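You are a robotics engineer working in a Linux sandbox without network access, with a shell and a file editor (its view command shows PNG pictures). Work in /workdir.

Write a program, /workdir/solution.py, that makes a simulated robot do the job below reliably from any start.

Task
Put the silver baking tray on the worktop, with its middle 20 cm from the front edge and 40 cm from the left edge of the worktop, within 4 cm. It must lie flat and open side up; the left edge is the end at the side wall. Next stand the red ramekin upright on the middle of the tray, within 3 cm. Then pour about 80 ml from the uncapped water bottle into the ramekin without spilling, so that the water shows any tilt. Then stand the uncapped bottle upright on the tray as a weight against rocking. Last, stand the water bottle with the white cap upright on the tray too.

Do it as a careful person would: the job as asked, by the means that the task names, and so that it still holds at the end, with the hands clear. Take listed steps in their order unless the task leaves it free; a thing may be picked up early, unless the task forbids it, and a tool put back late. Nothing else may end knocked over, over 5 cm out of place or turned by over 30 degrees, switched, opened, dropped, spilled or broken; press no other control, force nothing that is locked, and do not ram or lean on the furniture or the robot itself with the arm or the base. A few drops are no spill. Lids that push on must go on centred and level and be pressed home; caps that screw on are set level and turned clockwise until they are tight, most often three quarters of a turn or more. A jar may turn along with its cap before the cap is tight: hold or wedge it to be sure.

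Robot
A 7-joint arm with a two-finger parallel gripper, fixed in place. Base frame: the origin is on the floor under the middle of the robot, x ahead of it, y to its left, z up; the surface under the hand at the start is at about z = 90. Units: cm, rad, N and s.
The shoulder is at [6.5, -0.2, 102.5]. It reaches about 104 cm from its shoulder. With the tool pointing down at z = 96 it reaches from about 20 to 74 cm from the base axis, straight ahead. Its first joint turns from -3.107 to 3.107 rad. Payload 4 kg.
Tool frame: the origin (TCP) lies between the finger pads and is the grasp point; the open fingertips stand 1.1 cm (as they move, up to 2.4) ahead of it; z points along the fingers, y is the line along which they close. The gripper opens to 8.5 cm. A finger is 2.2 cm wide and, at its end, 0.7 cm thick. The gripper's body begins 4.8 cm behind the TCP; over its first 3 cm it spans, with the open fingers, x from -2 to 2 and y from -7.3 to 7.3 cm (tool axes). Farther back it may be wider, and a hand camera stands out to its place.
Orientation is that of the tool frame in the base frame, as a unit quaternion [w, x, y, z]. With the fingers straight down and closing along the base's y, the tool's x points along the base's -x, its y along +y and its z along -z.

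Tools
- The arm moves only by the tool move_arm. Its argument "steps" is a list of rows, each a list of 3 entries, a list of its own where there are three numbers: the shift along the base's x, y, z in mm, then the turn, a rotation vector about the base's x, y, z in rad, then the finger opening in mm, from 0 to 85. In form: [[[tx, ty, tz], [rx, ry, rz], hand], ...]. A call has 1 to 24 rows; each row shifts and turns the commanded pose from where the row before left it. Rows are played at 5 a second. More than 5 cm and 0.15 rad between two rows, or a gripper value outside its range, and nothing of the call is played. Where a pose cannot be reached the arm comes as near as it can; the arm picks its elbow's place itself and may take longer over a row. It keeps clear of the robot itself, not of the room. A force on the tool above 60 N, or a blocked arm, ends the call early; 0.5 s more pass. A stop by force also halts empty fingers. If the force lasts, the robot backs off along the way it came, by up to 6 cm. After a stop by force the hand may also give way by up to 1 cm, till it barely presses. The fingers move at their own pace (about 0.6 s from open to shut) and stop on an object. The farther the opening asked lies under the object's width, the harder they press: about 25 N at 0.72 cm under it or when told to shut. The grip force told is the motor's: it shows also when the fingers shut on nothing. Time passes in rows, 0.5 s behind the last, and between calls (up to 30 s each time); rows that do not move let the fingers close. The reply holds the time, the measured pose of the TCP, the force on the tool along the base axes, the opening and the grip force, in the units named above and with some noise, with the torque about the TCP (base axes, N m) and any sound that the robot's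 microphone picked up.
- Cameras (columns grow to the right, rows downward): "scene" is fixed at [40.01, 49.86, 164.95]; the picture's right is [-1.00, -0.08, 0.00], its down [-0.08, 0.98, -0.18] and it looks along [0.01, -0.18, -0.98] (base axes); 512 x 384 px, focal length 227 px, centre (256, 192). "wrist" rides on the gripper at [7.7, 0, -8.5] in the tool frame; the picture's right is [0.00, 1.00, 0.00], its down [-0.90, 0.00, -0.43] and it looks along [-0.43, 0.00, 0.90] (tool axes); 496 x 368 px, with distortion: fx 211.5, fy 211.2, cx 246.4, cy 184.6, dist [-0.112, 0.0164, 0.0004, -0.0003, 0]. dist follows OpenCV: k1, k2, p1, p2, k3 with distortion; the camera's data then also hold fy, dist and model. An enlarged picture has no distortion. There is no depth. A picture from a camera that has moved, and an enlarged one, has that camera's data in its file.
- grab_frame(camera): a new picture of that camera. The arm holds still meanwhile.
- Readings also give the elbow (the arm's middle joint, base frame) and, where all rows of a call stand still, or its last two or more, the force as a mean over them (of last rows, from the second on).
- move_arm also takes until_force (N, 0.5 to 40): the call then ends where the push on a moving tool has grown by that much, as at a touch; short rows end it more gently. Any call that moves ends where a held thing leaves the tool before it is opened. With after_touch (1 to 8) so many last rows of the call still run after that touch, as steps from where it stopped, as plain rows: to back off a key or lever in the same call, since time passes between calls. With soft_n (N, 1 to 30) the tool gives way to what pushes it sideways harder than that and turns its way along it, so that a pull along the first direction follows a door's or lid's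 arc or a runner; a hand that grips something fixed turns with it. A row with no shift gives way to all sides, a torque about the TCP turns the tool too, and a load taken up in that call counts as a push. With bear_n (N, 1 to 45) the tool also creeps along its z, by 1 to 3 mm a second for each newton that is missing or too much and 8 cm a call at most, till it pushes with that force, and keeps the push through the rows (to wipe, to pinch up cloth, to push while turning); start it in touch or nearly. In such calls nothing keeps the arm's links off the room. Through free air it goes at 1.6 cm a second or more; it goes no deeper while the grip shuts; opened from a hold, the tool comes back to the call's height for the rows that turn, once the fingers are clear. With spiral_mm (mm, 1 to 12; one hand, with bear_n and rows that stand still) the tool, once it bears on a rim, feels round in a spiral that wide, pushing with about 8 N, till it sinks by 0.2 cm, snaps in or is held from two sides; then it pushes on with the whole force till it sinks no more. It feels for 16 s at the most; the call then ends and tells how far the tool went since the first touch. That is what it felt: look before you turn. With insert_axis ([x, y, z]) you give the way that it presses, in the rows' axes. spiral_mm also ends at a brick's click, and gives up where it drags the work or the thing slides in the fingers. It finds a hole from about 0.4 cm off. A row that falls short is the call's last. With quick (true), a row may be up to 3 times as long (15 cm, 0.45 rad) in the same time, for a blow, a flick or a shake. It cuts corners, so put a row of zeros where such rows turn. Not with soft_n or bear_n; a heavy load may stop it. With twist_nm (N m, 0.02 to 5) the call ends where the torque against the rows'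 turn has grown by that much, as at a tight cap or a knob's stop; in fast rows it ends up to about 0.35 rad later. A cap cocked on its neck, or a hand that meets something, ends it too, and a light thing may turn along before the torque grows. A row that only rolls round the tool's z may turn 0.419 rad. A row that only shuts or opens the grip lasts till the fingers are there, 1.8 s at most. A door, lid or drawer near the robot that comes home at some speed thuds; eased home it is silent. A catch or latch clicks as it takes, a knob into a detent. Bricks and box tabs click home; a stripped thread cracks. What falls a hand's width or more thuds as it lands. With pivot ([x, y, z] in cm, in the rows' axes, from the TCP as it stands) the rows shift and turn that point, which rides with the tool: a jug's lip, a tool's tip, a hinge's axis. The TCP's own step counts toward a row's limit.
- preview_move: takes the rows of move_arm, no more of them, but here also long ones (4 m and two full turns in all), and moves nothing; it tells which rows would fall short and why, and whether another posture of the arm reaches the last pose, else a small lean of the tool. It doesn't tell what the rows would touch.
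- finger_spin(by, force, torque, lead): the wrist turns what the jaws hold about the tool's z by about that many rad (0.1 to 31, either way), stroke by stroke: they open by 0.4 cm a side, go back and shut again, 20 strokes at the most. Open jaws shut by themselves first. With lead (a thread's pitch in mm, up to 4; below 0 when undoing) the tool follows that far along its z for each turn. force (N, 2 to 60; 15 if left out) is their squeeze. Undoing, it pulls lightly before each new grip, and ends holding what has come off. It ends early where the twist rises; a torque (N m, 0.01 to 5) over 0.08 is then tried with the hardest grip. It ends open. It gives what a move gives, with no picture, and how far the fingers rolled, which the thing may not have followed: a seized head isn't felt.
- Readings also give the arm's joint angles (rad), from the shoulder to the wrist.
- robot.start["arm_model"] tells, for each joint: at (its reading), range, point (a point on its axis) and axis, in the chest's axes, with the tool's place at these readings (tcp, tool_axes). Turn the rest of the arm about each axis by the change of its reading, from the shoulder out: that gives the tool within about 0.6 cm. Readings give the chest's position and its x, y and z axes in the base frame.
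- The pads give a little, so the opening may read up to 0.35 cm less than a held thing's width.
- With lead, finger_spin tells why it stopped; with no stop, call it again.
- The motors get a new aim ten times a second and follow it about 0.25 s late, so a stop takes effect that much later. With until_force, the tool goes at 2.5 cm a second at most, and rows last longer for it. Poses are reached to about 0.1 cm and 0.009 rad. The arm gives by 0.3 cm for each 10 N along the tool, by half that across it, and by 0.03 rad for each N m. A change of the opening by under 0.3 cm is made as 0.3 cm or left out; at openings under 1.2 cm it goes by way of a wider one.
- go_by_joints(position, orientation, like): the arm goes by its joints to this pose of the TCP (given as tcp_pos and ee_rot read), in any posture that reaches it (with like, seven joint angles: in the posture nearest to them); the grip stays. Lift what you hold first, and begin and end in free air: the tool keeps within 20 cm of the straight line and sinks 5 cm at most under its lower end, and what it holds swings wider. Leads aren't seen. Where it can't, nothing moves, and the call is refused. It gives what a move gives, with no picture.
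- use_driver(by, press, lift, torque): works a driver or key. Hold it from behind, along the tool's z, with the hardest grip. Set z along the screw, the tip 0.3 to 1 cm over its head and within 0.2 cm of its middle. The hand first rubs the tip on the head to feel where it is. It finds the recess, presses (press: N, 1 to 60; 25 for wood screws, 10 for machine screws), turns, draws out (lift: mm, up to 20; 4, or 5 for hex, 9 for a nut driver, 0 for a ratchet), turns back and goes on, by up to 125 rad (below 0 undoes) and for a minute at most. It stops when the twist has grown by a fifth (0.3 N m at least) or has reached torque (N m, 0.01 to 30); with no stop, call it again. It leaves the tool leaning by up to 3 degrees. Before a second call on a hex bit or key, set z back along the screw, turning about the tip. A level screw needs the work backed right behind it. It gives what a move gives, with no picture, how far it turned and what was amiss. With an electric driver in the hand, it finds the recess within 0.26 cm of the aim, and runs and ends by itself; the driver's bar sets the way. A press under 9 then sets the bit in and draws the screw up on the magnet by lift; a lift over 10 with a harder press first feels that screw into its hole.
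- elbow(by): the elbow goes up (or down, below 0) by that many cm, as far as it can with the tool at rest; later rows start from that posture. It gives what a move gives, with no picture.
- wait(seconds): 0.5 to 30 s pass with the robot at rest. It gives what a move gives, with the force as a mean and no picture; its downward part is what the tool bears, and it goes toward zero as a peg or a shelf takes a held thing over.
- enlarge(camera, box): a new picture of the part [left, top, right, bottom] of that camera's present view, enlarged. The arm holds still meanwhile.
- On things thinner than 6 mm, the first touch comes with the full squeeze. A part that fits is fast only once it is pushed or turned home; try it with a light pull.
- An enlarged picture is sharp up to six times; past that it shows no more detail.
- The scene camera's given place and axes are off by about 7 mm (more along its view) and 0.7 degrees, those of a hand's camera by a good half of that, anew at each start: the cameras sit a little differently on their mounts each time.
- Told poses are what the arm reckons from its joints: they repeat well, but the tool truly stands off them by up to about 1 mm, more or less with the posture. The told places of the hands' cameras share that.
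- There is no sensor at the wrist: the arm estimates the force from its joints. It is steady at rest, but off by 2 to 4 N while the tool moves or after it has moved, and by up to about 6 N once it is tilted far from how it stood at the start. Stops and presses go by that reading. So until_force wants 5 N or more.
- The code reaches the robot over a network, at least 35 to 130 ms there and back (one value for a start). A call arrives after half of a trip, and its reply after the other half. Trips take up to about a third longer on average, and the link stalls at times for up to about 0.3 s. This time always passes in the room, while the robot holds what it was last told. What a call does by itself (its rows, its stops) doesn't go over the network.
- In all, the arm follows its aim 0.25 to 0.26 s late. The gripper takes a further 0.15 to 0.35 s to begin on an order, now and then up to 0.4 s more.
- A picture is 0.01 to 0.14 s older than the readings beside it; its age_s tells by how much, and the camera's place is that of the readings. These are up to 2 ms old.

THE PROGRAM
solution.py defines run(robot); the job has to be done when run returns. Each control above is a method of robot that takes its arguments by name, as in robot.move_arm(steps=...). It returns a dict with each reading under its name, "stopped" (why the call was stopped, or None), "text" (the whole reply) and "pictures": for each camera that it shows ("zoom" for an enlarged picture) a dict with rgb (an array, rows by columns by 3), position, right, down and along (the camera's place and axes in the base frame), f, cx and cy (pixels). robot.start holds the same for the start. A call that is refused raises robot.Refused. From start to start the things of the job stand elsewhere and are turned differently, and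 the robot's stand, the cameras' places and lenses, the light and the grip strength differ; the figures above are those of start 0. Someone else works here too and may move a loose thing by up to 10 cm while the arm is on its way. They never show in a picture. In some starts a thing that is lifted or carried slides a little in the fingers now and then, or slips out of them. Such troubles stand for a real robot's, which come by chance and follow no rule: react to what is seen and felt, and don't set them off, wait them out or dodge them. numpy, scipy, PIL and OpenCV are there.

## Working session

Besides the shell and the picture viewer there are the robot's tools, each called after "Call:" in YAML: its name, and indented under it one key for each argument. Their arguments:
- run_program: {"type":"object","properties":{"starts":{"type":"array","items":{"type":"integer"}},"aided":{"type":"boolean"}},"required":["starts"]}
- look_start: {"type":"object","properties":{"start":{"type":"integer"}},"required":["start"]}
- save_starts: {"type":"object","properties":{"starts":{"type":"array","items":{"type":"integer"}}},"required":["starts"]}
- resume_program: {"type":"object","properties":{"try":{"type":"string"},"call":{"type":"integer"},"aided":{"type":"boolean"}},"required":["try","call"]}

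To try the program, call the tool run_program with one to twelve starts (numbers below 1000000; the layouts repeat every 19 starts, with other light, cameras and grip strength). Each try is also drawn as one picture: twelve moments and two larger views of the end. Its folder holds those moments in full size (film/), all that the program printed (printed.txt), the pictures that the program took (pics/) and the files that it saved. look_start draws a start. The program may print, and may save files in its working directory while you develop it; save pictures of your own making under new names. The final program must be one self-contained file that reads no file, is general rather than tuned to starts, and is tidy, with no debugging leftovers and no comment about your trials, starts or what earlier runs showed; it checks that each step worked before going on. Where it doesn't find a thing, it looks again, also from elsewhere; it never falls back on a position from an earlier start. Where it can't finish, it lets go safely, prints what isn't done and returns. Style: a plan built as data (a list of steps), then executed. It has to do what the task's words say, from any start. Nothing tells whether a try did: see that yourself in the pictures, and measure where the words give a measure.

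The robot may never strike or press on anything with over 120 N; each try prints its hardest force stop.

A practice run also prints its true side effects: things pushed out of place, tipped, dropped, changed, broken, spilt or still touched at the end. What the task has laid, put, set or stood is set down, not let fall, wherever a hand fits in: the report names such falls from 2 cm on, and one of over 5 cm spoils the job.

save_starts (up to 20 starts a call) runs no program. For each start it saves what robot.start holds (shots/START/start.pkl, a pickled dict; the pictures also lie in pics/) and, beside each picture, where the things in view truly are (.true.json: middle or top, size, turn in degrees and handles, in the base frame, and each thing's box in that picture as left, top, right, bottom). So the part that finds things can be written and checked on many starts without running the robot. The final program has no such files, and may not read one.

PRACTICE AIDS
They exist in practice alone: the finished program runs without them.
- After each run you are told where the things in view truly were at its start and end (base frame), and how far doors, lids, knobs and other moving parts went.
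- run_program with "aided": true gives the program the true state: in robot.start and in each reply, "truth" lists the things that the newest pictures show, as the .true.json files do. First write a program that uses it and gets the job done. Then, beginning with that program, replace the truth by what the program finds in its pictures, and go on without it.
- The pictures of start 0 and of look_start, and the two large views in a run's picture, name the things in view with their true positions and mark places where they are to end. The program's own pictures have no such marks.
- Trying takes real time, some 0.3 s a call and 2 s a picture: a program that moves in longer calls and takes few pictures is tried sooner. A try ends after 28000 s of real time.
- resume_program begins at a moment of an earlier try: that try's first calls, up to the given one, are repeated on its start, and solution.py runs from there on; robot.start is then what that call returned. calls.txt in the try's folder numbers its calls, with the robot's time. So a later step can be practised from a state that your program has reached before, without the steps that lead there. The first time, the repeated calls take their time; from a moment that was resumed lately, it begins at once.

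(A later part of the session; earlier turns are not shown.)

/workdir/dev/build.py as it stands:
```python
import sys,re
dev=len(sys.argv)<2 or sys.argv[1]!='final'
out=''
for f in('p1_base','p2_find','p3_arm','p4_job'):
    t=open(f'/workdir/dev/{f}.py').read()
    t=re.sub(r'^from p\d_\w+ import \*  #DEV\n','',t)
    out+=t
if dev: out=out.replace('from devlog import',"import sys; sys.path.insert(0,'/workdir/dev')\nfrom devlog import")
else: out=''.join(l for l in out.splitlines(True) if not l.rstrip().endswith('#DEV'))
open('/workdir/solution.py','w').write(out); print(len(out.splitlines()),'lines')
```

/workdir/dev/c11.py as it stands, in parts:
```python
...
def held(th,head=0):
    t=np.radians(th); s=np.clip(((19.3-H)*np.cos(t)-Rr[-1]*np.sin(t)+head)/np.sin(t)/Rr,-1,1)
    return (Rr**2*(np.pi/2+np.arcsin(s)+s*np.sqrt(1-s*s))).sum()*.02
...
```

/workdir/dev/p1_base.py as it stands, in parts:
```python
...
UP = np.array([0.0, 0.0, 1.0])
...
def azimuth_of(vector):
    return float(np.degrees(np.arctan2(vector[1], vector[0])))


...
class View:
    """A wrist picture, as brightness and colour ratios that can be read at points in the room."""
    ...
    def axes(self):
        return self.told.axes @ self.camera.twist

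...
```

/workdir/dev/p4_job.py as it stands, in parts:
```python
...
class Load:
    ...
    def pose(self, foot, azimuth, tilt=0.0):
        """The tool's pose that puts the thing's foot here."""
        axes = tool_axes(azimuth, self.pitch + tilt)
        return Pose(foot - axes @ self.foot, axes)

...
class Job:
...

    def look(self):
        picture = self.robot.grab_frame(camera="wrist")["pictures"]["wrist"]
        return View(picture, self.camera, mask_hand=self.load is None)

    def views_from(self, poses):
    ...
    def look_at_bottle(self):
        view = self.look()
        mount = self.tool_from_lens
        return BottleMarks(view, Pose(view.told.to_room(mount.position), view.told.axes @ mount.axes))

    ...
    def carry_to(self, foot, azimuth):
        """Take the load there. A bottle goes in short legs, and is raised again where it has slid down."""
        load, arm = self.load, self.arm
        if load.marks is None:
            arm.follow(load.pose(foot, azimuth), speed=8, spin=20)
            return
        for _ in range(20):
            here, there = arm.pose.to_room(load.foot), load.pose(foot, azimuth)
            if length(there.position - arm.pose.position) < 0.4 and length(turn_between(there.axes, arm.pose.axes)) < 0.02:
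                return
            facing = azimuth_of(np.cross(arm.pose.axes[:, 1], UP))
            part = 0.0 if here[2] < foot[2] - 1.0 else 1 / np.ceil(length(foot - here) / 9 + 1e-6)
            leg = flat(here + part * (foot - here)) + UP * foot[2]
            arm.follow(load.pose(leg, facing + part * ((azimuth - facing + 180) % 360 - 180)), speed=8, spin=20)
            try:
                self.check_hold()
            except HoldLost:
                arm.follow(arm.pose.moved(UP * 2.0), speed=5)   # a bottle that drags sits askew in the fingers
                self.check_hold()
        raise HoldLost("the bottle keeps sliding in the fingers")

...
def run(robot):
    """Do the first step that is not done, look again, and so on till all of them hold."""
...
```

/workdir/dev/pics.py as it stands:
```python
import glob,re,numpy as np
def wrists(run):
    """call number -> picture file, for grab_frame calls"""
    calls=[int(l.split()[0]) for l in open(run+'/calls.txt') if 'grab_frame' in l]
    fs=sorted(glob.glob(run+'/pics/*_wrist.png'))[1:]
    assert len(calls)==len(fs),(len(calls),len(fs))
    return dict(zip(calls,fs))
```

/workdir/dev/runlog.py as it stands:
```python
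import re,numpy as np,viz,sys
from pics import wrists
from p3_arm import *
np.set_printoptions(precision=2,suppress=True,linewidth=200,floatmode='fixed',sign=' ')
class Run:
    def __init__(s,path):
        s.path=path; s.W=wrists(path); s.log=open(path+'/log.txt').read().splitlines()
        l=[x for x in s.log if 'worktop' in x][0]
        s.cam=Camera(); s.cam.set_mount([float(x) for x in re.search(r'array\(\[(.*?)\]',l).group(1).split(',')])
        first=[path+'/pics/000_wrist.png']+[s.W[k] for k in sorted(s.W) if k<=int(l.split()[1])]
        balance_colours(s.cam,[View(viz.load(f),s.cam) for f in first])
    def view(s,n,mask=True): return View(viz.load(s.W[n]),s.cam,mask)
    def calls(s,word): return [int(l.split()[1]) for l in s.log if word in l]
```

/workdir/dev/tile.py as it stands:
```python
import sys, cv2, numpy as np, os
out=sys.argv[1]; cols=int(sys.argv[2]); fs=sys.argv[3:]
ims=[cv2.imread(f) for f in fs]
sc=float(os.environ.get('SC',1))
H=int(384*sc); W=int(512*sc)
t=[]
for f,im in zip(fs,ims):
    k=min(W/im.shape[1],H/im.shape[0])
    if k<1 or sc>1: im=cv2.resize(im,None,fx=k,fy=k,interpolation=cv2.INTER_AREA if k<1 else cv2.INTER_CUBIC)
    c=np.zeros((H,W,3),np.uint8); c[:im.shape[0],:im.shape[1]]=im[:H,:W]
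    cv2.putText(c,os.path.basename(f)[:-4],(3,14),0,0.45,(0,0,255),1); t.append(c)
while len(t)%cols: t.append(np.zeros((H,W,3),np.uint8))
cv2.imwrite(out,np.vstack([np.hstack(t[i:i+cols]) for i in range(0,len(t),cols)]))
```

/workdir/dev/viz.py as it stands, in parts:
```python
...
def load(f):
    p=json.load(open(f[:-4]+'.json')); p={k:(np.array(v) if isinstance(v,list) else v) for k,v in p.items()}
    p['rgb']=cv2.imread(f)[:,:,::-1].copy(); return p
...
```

View /tmp/a.png

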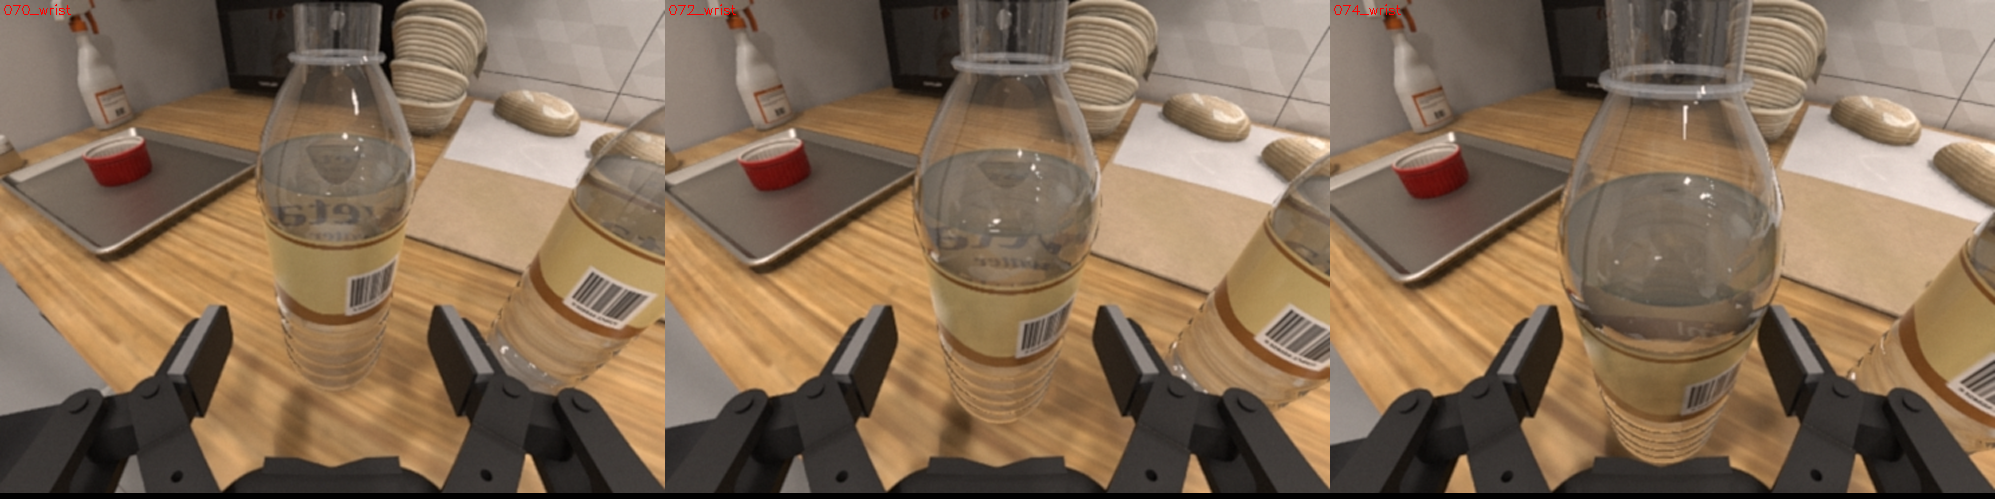

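```bash
cd /workdir; python3 - <<'E'
import re
p='dev/p4_job.py'; s=open(p).read()
s=s.replace('''    def look(self):
        picture = self.robot.grab_frame(camera="wrist")["pictures"]["wrist"]
        return View(picture, self.camera, mask_hand=self.load is None)
''','''    def look(self, mask_hand=True):
        return View(self.robot.grab_frame(camera="wrist")["pictures"]["wrist"], self.camera, mask_hand)
''')
s=s.replace('''        view = self.look()
        mount = self.tool_from_lens''','''        view, mount = self.look(mask_hand=False), self.tool_from_lens''')
open(p,'w').write(s)
E
python3 dev/build.py
```

```text
1329 lines
```

Call:
run_program:
  starts: [58,61]
  aided: true

```text
start 58: the program ran to its end; ended at 151 s after 69 calls; force stops 0; side effects: water tipped; water tipped; spilled 237 ml or g; something was spilt; picture: runs/023_start58/film.png
truly, at the start (base frame, cm): baking tray middle [49.7, 46.2, 90.9], turned 135.0 degrees; worktop end top [28.3, 53.8, 90.0], turned -45.0 degrees; ramekin middle [36.3, 18.1, 92.3], turned -132.0 degrees; baking sheet top [49.7, 46.2, 90.4], turned 135.0 degrees; water bottle middle [47.6, 12.3, 99.6], turned 137.0 degrees; water bottle middle [60.4, 7.4, 99.6], turned 64.0 degrees; bottle cap middle [60.4, 7.4, 108.9], turned 64.0 degrees; bottle cap middle [62.2, -5.6, 90.7], turned -45.0 degrees
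truly, at the end (base frame, cm): baking tray middle [24.0, 49.5, 90.9], turned 135.0 degrees; worktop end top [28.3, 53.8, 90.0], turned -45.0 degrees; ramekin middle [24.0, 49.0, 92.7], turned -131.0 degrees; baking sheet top [24.0, 49.5, 90.4], turned 135.0 degrees; water bottle middle [43.5, 23.6, 93.1], turned -158.0 degrees; water bottle middle [68.8, 16.6, 93.7], turned 138.0 degrees; dial middle [-4.3, 63.6, 94.8], turned to 0.0 degrees (shut 0.0, open 355.0); kitchen timer middle [-4.3, 63.6, 91.7], turned -30.0 degrees
truly, parts that move: dial turns from 0 (shut) to 355 (open) degrees: 0 at the start, 0 to 0 on the way, 0 at the end; top tool unit drawer slides from 0 (shut) to 475 (open) mm: 0 at the start, 0 to 0 on the way, 0 at the end
Trying again to pour 80 ml into the ramekin: the arm fell short of its aim
Giving up: the arm fell short of its aim
Not done: pour 80 ml into the ramekin
Not done: stand the uncapped bottle on the tray
Not done: stand the capped bottle on the tray

start 61: the program ran to its end; ended at 147 s after 75 calls; force stops 0; side effects: water tipped; spilled 236 ml or g; something was spilt; picture: runs/023_start61/film.png
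truly, at the start (base frame, cm): baking tray middle [50.2, 50.2, 90.9], turned -45.0 degrees; worktop end top [31.8, 57.3, 90.0], turned -45.0 degrees; ramekin middle [41.7, 25.9, 92.3], turned -79.0 degrees; baking sheet top [50.2, 50.2, 90.4], turned -45.0 degrees; water bottle middle [51.2, 15.3, 99.6], turned 170.0 degrees; water bottle middle [63.9, 18.3, 99.6], turned 14.0 degrees; bottle cap middle [63.9, 18.3, 108.9], turned 14.0 degrees
truly, at the end (base frame, cm): baking tray middle [27.6, 52.8, 90.9], turned -45.0 degrees; worktop end top [31.8, 57.3, 90.0], turned -45.0 degrees; ramekin middle [27.4, 52.4, 92.7], turned -78.0 degrees; baking sheet top [27.6, 52.8, 90.4], turned -45.0 degrees; water bottle middle [46.1, 26.0, 93.1], turned -161.0 degrees; water bottle middle [63.6, 18.4, 99.6], turned 4.0 degrees; dial middle [-0.7, 67.2, 94.8], turned to 0.0 degrees (shut 0.0, open 355.0); kitchen timer middle [-0.7, 67.2, 91.7], turned -30.0 degrees
truly, parts that move: dial turns from 0 (shut) to 355 (open) degrees: 0 at the start, 0 to 0 on the way, 0 at the end; top tool unit drawer slides from 0 (shut) to 475 (open) mm: 0 at the start, 0 to 0 on the way, 0 at the end
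Trying again to pour 80 ml into the ramekin: the arm fell short of its aim
Giving up: the arm fell short of its aim
Not done: pour 80 ml into the ramekin
Not done: stand the uncapped bottle on the tray
Not done: stand the capped bottle on the tray
```

```bash
cd /workdir; tail -n 22 runs/023_start58/log.txt; tail -n 16 runs/023_start58/calls.txt; tail -n 14 runs/023_start61/log.txt;  tail -n 14 runs/023_start61/calls.txt
```

```text
   78  27   confirm ramekin [0.05 0.06 0.  ] 0.44281487142854026
   80  29   confirm ramekin [-0.06 -0.02  0.  ] 0.6129864007964534
   86  32   pinch 0.72
   87  33   chose set down the ramekin one 1.00
   97  36   set down 6 [-0.01  0.04  0.03] [0.1, -0.6, -0.3]
  107  41   true move ramekin [36.3 18.1 92.3] -> [24.  49.  92.7] tilt 0 tcp [ 26.31  23.42 126.96]
  114  43 survey 2 tray [23.95 49.18] -45.2 [24.   49.28] [47.39 12.38] [60.4  7.5] [0.66 0.56]
  114  43 pour 80 ml into the ramekin
  114  43   chose grip the uncapped bottle 1.00
  118  45   confirm uncapped [-0.09  0.04  0.  ] 0.6122296556988222
  120  47   confirm uncapped [0.21 0.   0.  ] 0.6814418028336819
  121  49   confirm uncapped [-0.   -0.04  0.  ] 0.6821093346967312
  123  51   confirm uncapped [-0.09  0.1   0.  ] 0.6718283224301165
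  124  53   pin [1.25 0.94] [ 0.02 -0.58  0.11]
  125  55   pin [1.02 0.89] [ 0.01 -0.39  0.1 ]
  127  57   pin [1.1 0.8] [ 0.05 -0.26 -0.01]
  129  58   grip 57.0 5.99 17.5
  129  59   pin [1.28 0.78] [-0.13  0.08  0.01]
  129  59       true-est [0.06 0.23 0.08] tilt 0 est 0.0 grip h 9.0
  142  64   set down 6 [ 0.05  0.   -0.04] [0.8, 0.3, -3.1]
  150  68   true move water bottle [47.6 12.3 99.6] -> [43.5 23.6 93.1] tilt 90 tcp [ 20.93  37.71 118.41]
  150  68   true move water bottle [60.4  7.4 99.6] -> [68.8 16.6 93.7] tilt 90 tcp [ 20.93  37.71 118.41]
54 125.2 s move_arm
55 125.4 s grab_frame
56 126.6 s move_arm
57 126.7 s grab_frame
58 129.2 s move_arm
59 129.3 s grab_frame
60 131.7 s move_arm
61 132.6 s move_arm
62 138.1 s move_arm
63 138.9 s move_arm
64 142.2 s move_arm
65 144.2 s move_arm
66 145.3 s move_arm
67 150.5 s go_by_joints
68 150.6 s grab_frame
69 150.8 s enlarge
  111  47   confirm uncapped [0.3  0.27 0.  ] 0.751180497826269
  112  49   confirm uncapped [-0.04 -0.01  0.  ] 0.7468246669758988
  113  51   confirm uncapped [-0.03 -0.05  0.  ] 0.7309223878796135
  114  53   pin [1.41 0.98] [-0.13 -0.25  0.09]
  116  55   pin [1.44 0.95] [-0.18 -0.24  0.06]
  117  57   pin [1.36 0.9 ] [-0.15 -0.29  0.08]
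  119  58   grip 57.0 6.12 7.7
  123  60   grip 54.3 6.05 13.8
  126  62   grip 53.2 6.05 13.6
  130  64   grip 52.0 6.01 17.3
  130  65   pin [1.39 0.83] [-0.04  0.01  0.08]
  130  65       true-est [0.05 0.22 0.03] tilt 0 est 0.6 grip h 9.0
  139  70   set down 6 [-0.04  0.02 -0.02] [-0.7, 1.1, -3.0]
  146  74   true move water bottle [51.2 15.3 99.6] -> [46.1 26.  93.1] tilt 90 tcp [ 24.21  40.99 118.45]
62 126.1 s move_arm
63 127.6 s move_arm
64 129.6 s move_arm
65 129.6 s grab_frame
66 134.1 s move_arm
67 134.8 s move_arm
68 135.6 s move_arm
69 136.3 s move_arm
70 138.6 s move_arm
71 140.6 s move_arm
72 141.5 s move_arm
73 146.4 s go_by_joints
74 146.5 s grab_frame
75 146.5 s enlarge
```

View /workdir/runs/023_start58/film.png

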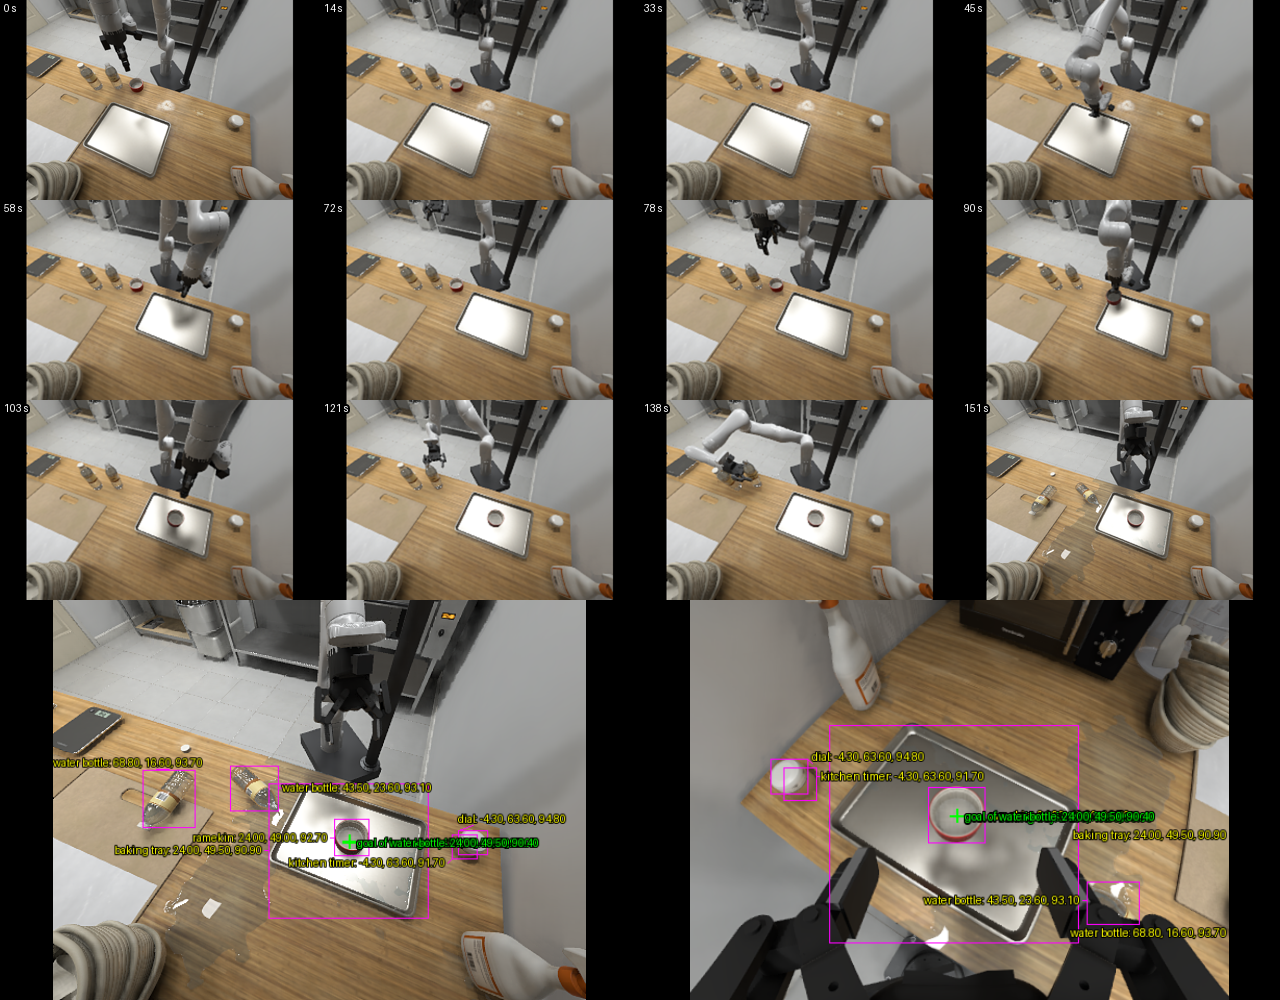

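```bash
cd /workdir; python3 - <<'E'
p='dev/p4_job.py'; s=open(p).read()
s=s.replace("facing = azimuth_of(np.cross(arm.pose.axes[:, 1], UP))","facing = azimuth_of(arm.pose.axes[:, 2])")
open(p,'w').write(s)
E
python3 dev/build.py
```

```text
1329 lines
```

Call:
run_program:
  starts: [58]
  aided: true

```text
start 58: the program ran to its end; ended at 294 s after 154 calls; force stops 0; side effects: none; picture: runs/024_start58/film.png
truly, at the start (base frame, cm): baking tray middle [49.7, 46.2, 90.9], turned 135.0 degrees; worktop end top [28.3, 53.8, 90.0], turned -45.0 degrees; ramekin middle [36.3, 18.1, 92.3], turned -132.0 degrees; baking sheet top [49.7, 46.2, 90.4], turned 135.0 degrees; water bottle middle [47.6, 12.3, 99.6], turned 137.0 degrees; water bottle middle [60.4, 7.4, 99.6], turned 64.0 degrees; bottle cap middle [60.4, 7.4, 108.9], turned 64.0 degrees; bottle cap middle [62.2, -5.6, 90.7], turned -45.0 degrees
truly, at the end (base frame, cm): baking tray middle [24.0, 49.5, 90.9], turned 135.0 degrees; worktop end top [28.3, 53.8, 90.0], turned -45.0 degrees; ramekin middle [24.0, 49.1, 92.7], turned -132.0 degrees; baking sheet top [24.0, 49.5, 90.4], turned 135.0 degrees; water bottle middle [36.5, 45.2, 100.0], turned 166.0 degrees; water bottle middle [27.3, 38.2, 100.0], turned 119.0 degrees; bottle cap middle [27.3, 38.2, 109.3], turned 119.0 degrees; dial middle [-4.3, 63.6, 94.8], turned to 0.0 degrees (shut 0.0, open 355.0); kitchen timer middle [-4.3, 63.6, 91.7], turned -30.0 degrees
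truly, parts that move: dial turns from 0 (shut) to 355 (open) degrees: 0 at the start, 0 to 0 on the way, 0 at the end; top tool unit drawer slides from 0 (shut) to 475 (open) mm: 0 at the start, 0 to 0 on the way, 0 at the end; microwave timer dial turns from 0 (shut) to 300 (open) degrees: 0 at the start, 0 to 0 on the way, 0 at the end
Skipped a view: the arm found no way there (it found no way there; nothing moved)
poured 59.9 offset -0.2
poured 80.0 offset -0.2
! slip [ -0.2   -0.02  -0.02   1.33  -4.78   0.46 -10.3 ]
```

```bash
cd /workdir; sed -n '18,200p' runs/024_start58/log.txt; ls runs/024_start58/pics | tail -5
```

```text
  111  43 survey 2 tray [24.06 49.08] -45.1 [23.9  50.16] [47.43 12.37] [60.53  7.44] [0.67 0.62]
  111  43 pour 80 ml into the ramekin
  111  43   chose grip the uncapped bottle 1.00
  114  45   confirm uncapped [-0.1   0.01  0.  ] 0.6153878301877772
  116  47   confirm uncapped [ 0.2 -0.   0. ] 0.6896464273413736
  118  49   confirm uncapped [-0.04 -0.02  0.  ] 0.685017672294698
  119  51   confirm uncapped [-0.06  0.07  0.  ] 0.6766808754052303
  120  53   pin [1.26 0.94] [ 0.01 -0.56  0.08]
  122  55   pin [1.09 0.91] [ 0.05 -0.3   0.06]
  123  57   pin [1.23 0.74] [ 0.03 -0.31  0.01]
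  125  58   grip 57.0 5.99 17.7
  125  59   pin [1.29 0.76] [-0.01  0.03 -0.04]
  125  59       true-est [0.05 0.26 0.09] tilt 0 est 0.0 grip h 9.1
  127  61   hold [0.74 1.22]
  127  61       true-est [0.03 0.2  0.06] tilt 0 est 0.0 grip h 9.1
  129  63   hold [0.73 1.22]
  129  63       true-est [0.04 0.19 0.06] tilt 0 est 0.0 grip h 9.1
  129  63   level 14.52 388 ml 277/21
  129  63   chose pour 1.00
  131  65   hold [0.74 1.18]
  131  65       true-est [-0.01  0.18  0.02] tilt 0 est 0.0 grip h 9.1
  133  67   hold [0.67 1.06]
  133  67       true-est [0.01 0.2  0.07] tilt 1 est 0.0 grip h 9.1
  135  69   hold [0.73 0.89]
  135  69       true-est [-0.05  0.25  0.01] tilt 0 est 0.0 grip h 9.1
  137  71   hold [0.73 0.69]
  137  71       true-est [0.02 0.25 0.07] tilt 1 est 0.0 grip h 9.1
  140  73   hold [0.7  0.63]
  140  73       true-est [-0.02  0.22  0.05] tilt 45 est 45.0 grip h 9.1
  140  73   ramekin [ 0.18 -1.08  0.  ] 0.5636355660178445
  144  75   hold [0.73 0.48]
  144  75       true-est [-0.01  0.2   0.04] tilt 65 est 65.5 grip h 9.1
  144  75   pour az 117 doubt 1.5 brink 65.6 final 78.9
  166  83   hold [0.73 0.71]
  166  83       true-est [-0.02  0.17  0.02] tilt 1 est 0.0 grip h 9.1
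  166  83   level 12.30 329 ml 274/83
  166  83 poured 59.9 offset -0.2
  169  85   hold [0.69 0.63]
  169  85       true-est [-0.01  0.26 -0.01] tilt 45 est 44.8 grip h 9.1
  169  85   ramekin [-0.06  0.    0.  ] 0.6643152525930693
  172  87   hold [0.66 0.51]
  172  87       true-est [-0.05  0.17  0.05] tilt 71 est 71.7 grip h 9.1
  172  87   pour az 117 doubt 0.0 brink 71.9 final 80.2
  192  94   hold [0.71 0.71]
  192  94       true-est [0.04 0.23 0.06] tilt 0 est 0.0 grip h 9.1
  192  94   level 11.56 308 ml 195/66
  192  94 poured 80.0 offset -0.2
  192  94 stand the uncapped bottle on the tray
  192  94   chose set down the uncapped one 0.94
  194  96   hold [0.7  0.82]
  194  96       true-est [0.01 0.24 0.04] tilt 0 est 0.0 grip h 9.1
  196  98   hold [0.69 0.99]
  196  98       true-est [-0.05  0.22 -0.02] tilt 1 est 0.0 grip h 9.1
  200  99   set down 6 [0.04 0.01 0.04] [-0.2, 0.8, -2.7]
  213 104   true move water bottle [ 36.4  45.1 103.6] -> [ 36.5  45.2 100. ] tilt 0 tcp [ 26.24  23.41 127.  ]
  221 106 survey 2 tray [23.97 49.19] -45.1 [24.06 49.4 ] [36.44 45.41] [60.41  7.51] [0.73 0.68]
  221 106 stand the capped bottle on the tray
  221 106   chose grip the capped bottle 1.00
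  224 108   confirm capped [ 0.19 -0.19  0.  ] 0.6033315427564054
  226 110   confirm capped [-0.18  0.17  0.  ] 0.7044233749579503
  228 112   confirm capped [-0.03 -0.06  0.  ] 0.6953468048859631
  229 114   confirm capped [-0.01 -0.03  0.  ] 0.6537693313882825
  230 116   pin [0.8  0.86] [-0.48 -0.69  0.1 ]
  231 118   pin [0.94 0.89] [-0.2  -0.28  0.06]
  233 120   pin [1.05 0.82] [-0.16 -0.17  0.05]
  235 121   grip 57.0 5.92 13.9
  239 123   grip 55.9 5.89 18.1
  239 124   pin [1.06 0.82] [-0.08  0.11  0.02]
  239 124       true-est [-0.06  0.1   0.1 ] tilt 0 est 0.0 grip h 9.1
  241 126 ! slip [ -0.2   -0.02  -0.02   1.33  -4.78   0.46 -10.3 ]
  241 126       true-est [ 1.37 -0.03  0.01] tilt 1 est 10.0 grip h 13.9
  244 128   hold [0.46 0.58]
  244 128       true-est [ 1.32 -0.01  0.07] tilt 11 est 0.0 grip h 13.9
  246 130   hold [0.48 0.59]
  246 130       true-est [1.32 0.06 0.03] tilt 11 est 0.3 grip h 13.9
  246 130   chose set down the capped one 1.00
  248 132   hold [0.5  0.59]
  248 132       true-est [1.33 0.02 0.05] tilt 11 est 0.0 grip h 13.9
  249 134   hold [0.44 0.58]
  249 134       true-est [1.31 0.01 0.07] tilt 11 est 0.0 grip h 13.9
  251 136   hold [  0.1    0.55   0.74   0.98  -1.1   -0.79 -14.46]
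  251 136       true-est [1.37 0.   0.02] tilt 11 est 0.0 grip h 13.9
  254 138   hold [ 0.3   0.53  1.14  1.27 -0.07 -0.06 -0.  ]
  254 138       true-est [ 1.36  0.02 -0.  ] tilt 11 est 0.0 grip h 13.9
  257 140   hold [ 0.28  0.59  1.14  1.24 -0.05 -0.05  0.  ]
  257 140       true-est [1.38 0.   0.05] tilt 11 est 0.0 grip h 13.9
  260 142   hold [0.4  0.57]
  260 142       true-est [1.37 0.05 0.01] tilt 11 est 0.0 grip h 13.9
  266 143   set down 6 [ 0.09 -0.03 -1.13] [-0.3, 0.6, -3.7]
  279 148   true move water bottle [ 28.1  36.5 105. ] -> [ 27.3  38.2 100. ] tilt 0 tcp [ 26.28  23.4  126.98]
  286 150 survey 2 tray [24.   49.18] -45.2 [24.08 49.29] [36.41 45.42] [27.35 38.34] [0.74 0.62]
183_wrist.png
185_wrist.json
185_wrist.png
186_zoom.json
186_zoom.png
```

View /workdir/runs/024_start58/film.png

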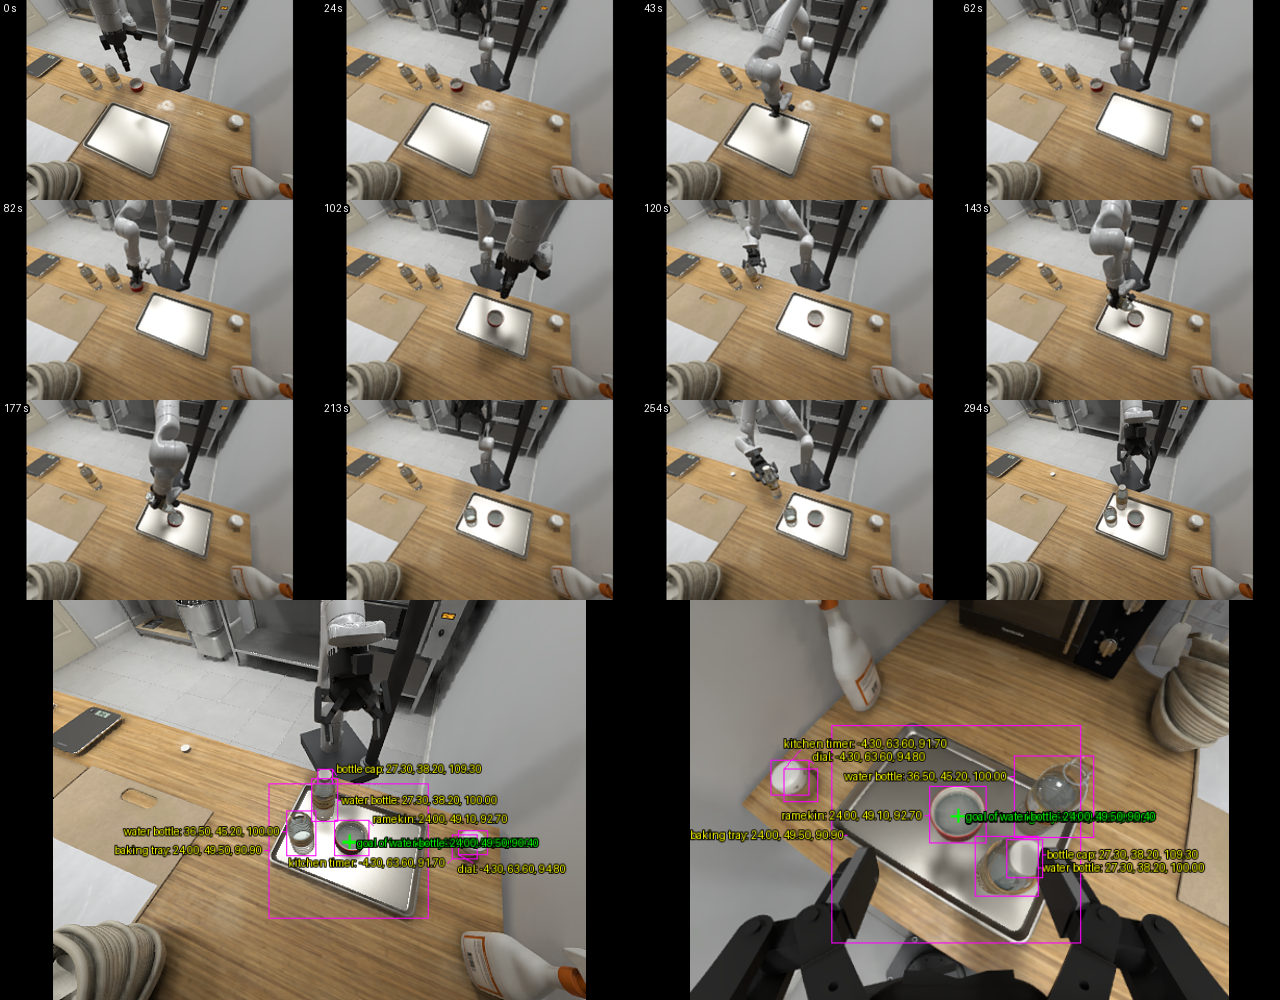

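```bash
cd /workdir; python3 - <<'E'
import sys; sys.path.insert(0,'dev')
from pics import wrists
W=wrists('runs/024_start58')
import subprocess,os
subprocess.run(['python3','dev/tile.py','/tmp/a.png','3',W[124],W[126],W[128],W[136],W[142],'runs/024_start58/pics/186_zoom.png'],env=dict(os.environ,SC='1.3'))
E
```

```text
(no output)
```

View /tmp/a.png

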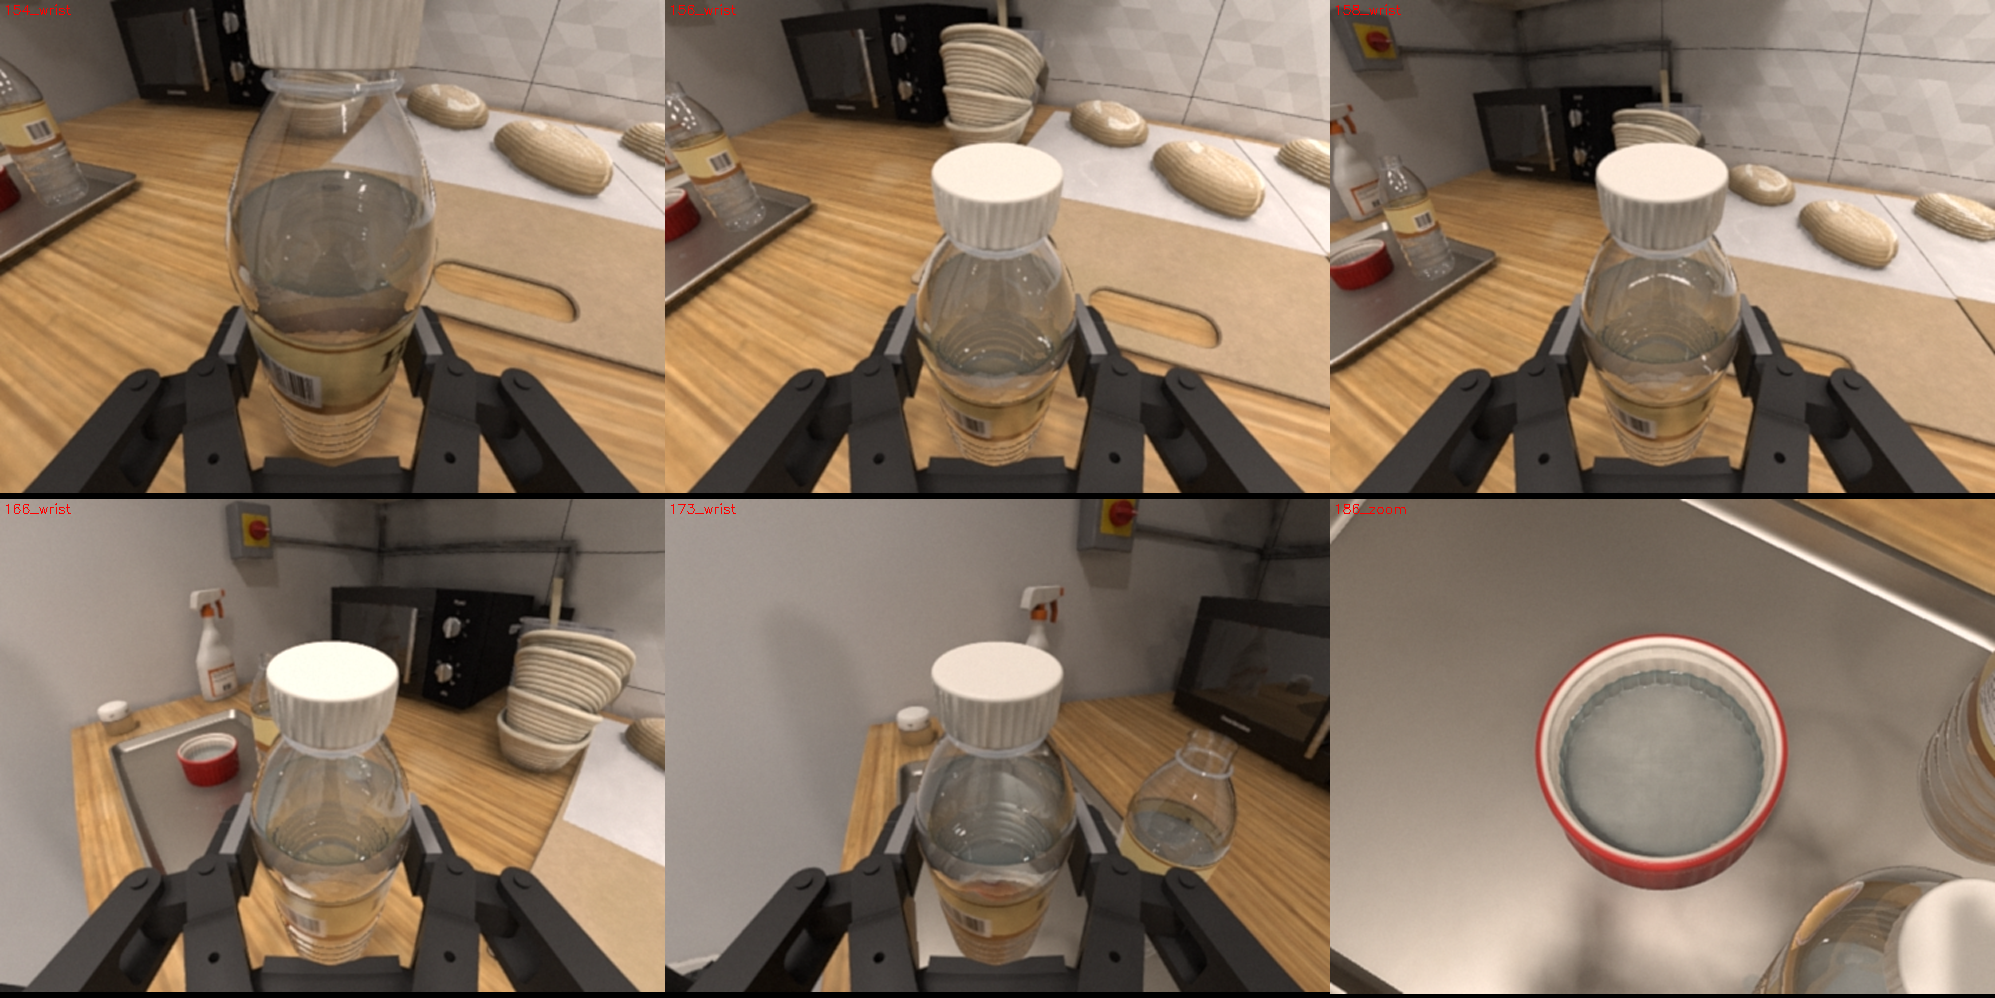

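```bash
cd /workdir; cat dev/h8.py; ls -la runs/*/held.pkl; python3 - <<'E'
import pickle
for r in ('019_start59','024_start58'):
    f=open('runs/%s/held.pkl'%r,'rb'); d=pickle.load(f); print(d.keys(), d['truth'])
E
```

```text
from runlog import *
from h1 import tool_of
for run,ram in (('58',(23.9,49.3)),('60',(23.8,49.2)),('61',(27.7,52.2)),('63',(24.1,49.3)),('59',(20.7,45.7))):
    r=Run('/workdir/runs/019_start'+run); ram=np.r_[ram,90.4]
    for n in r.calls('ramekin None')[:2]:
        v=r.view(n,False); f=find_far_rim(v,ram); s=find_far_rim.dbg; o=[]
        for a in range(0,360,45): find_far_rim(v,ram+3*heading(float(a))); o.append(find_far_rim.dbg)
        print(run,n,f-ram,'%.2f'%s,np.array(o))
    n=r.calls('survey 2')[2]; o=[]
    for vs in ([n-2],[n],[n-2,n]):
        f=find_ramekin([r.view(k) for k in vs],ram,5); o.append('%s %.2f'%(None if f is None else (f-ram)[:2],find_ramekin.dbg))
    print('   survey',*o)
axis=tool_axes(0.,18)[2]
for run,seq in (('58',(88,94,96,99)),('58',(162,168,170,173)),('59',(61,67,69,72)),('60',(192,196,198))):
    r=Run('/workdir/runs/019_start'+run); ax=axis
    if seq[0] not in r.W or seq[0] not in r.calls(' pin '): seq=(max(c for c in r.calls(' pin ') if c<seq[1]),)+seq[1:]
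    M=lambda n:BottleMarks(r.view(n,False),tool_of(viz.load(r.W[n])))
    ref=M(seq[0]).pin(-9*axis,axis)
    for n in seq[1:]:
        m=M(n); s=m.slip(ref,ax); print(run,n,np.array(m.dbg),'LOST' if s is None else 'moved' if s[1].any() else 'same')
        if s: ref=ref@s[0].T+s[1]; ax=s[0]@ax
-rw-r--r-- 1 agent agent   548917 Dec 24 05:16 runs/023_start58/held.pkl
-rw-r--r-- 1 agent agent   548917 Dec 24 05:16 runs/023_start61/held.pkl
-rw-r--r-- 1 agent agent 13723388 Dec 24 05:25 runs/024_start58/held.pklTraceback (most recent call last):
  File "<stdin>", line 3, in <module>
FileNotFoundError: [Errno 2] No such file or directory: 'runs/019_start59/held.pkl'
```

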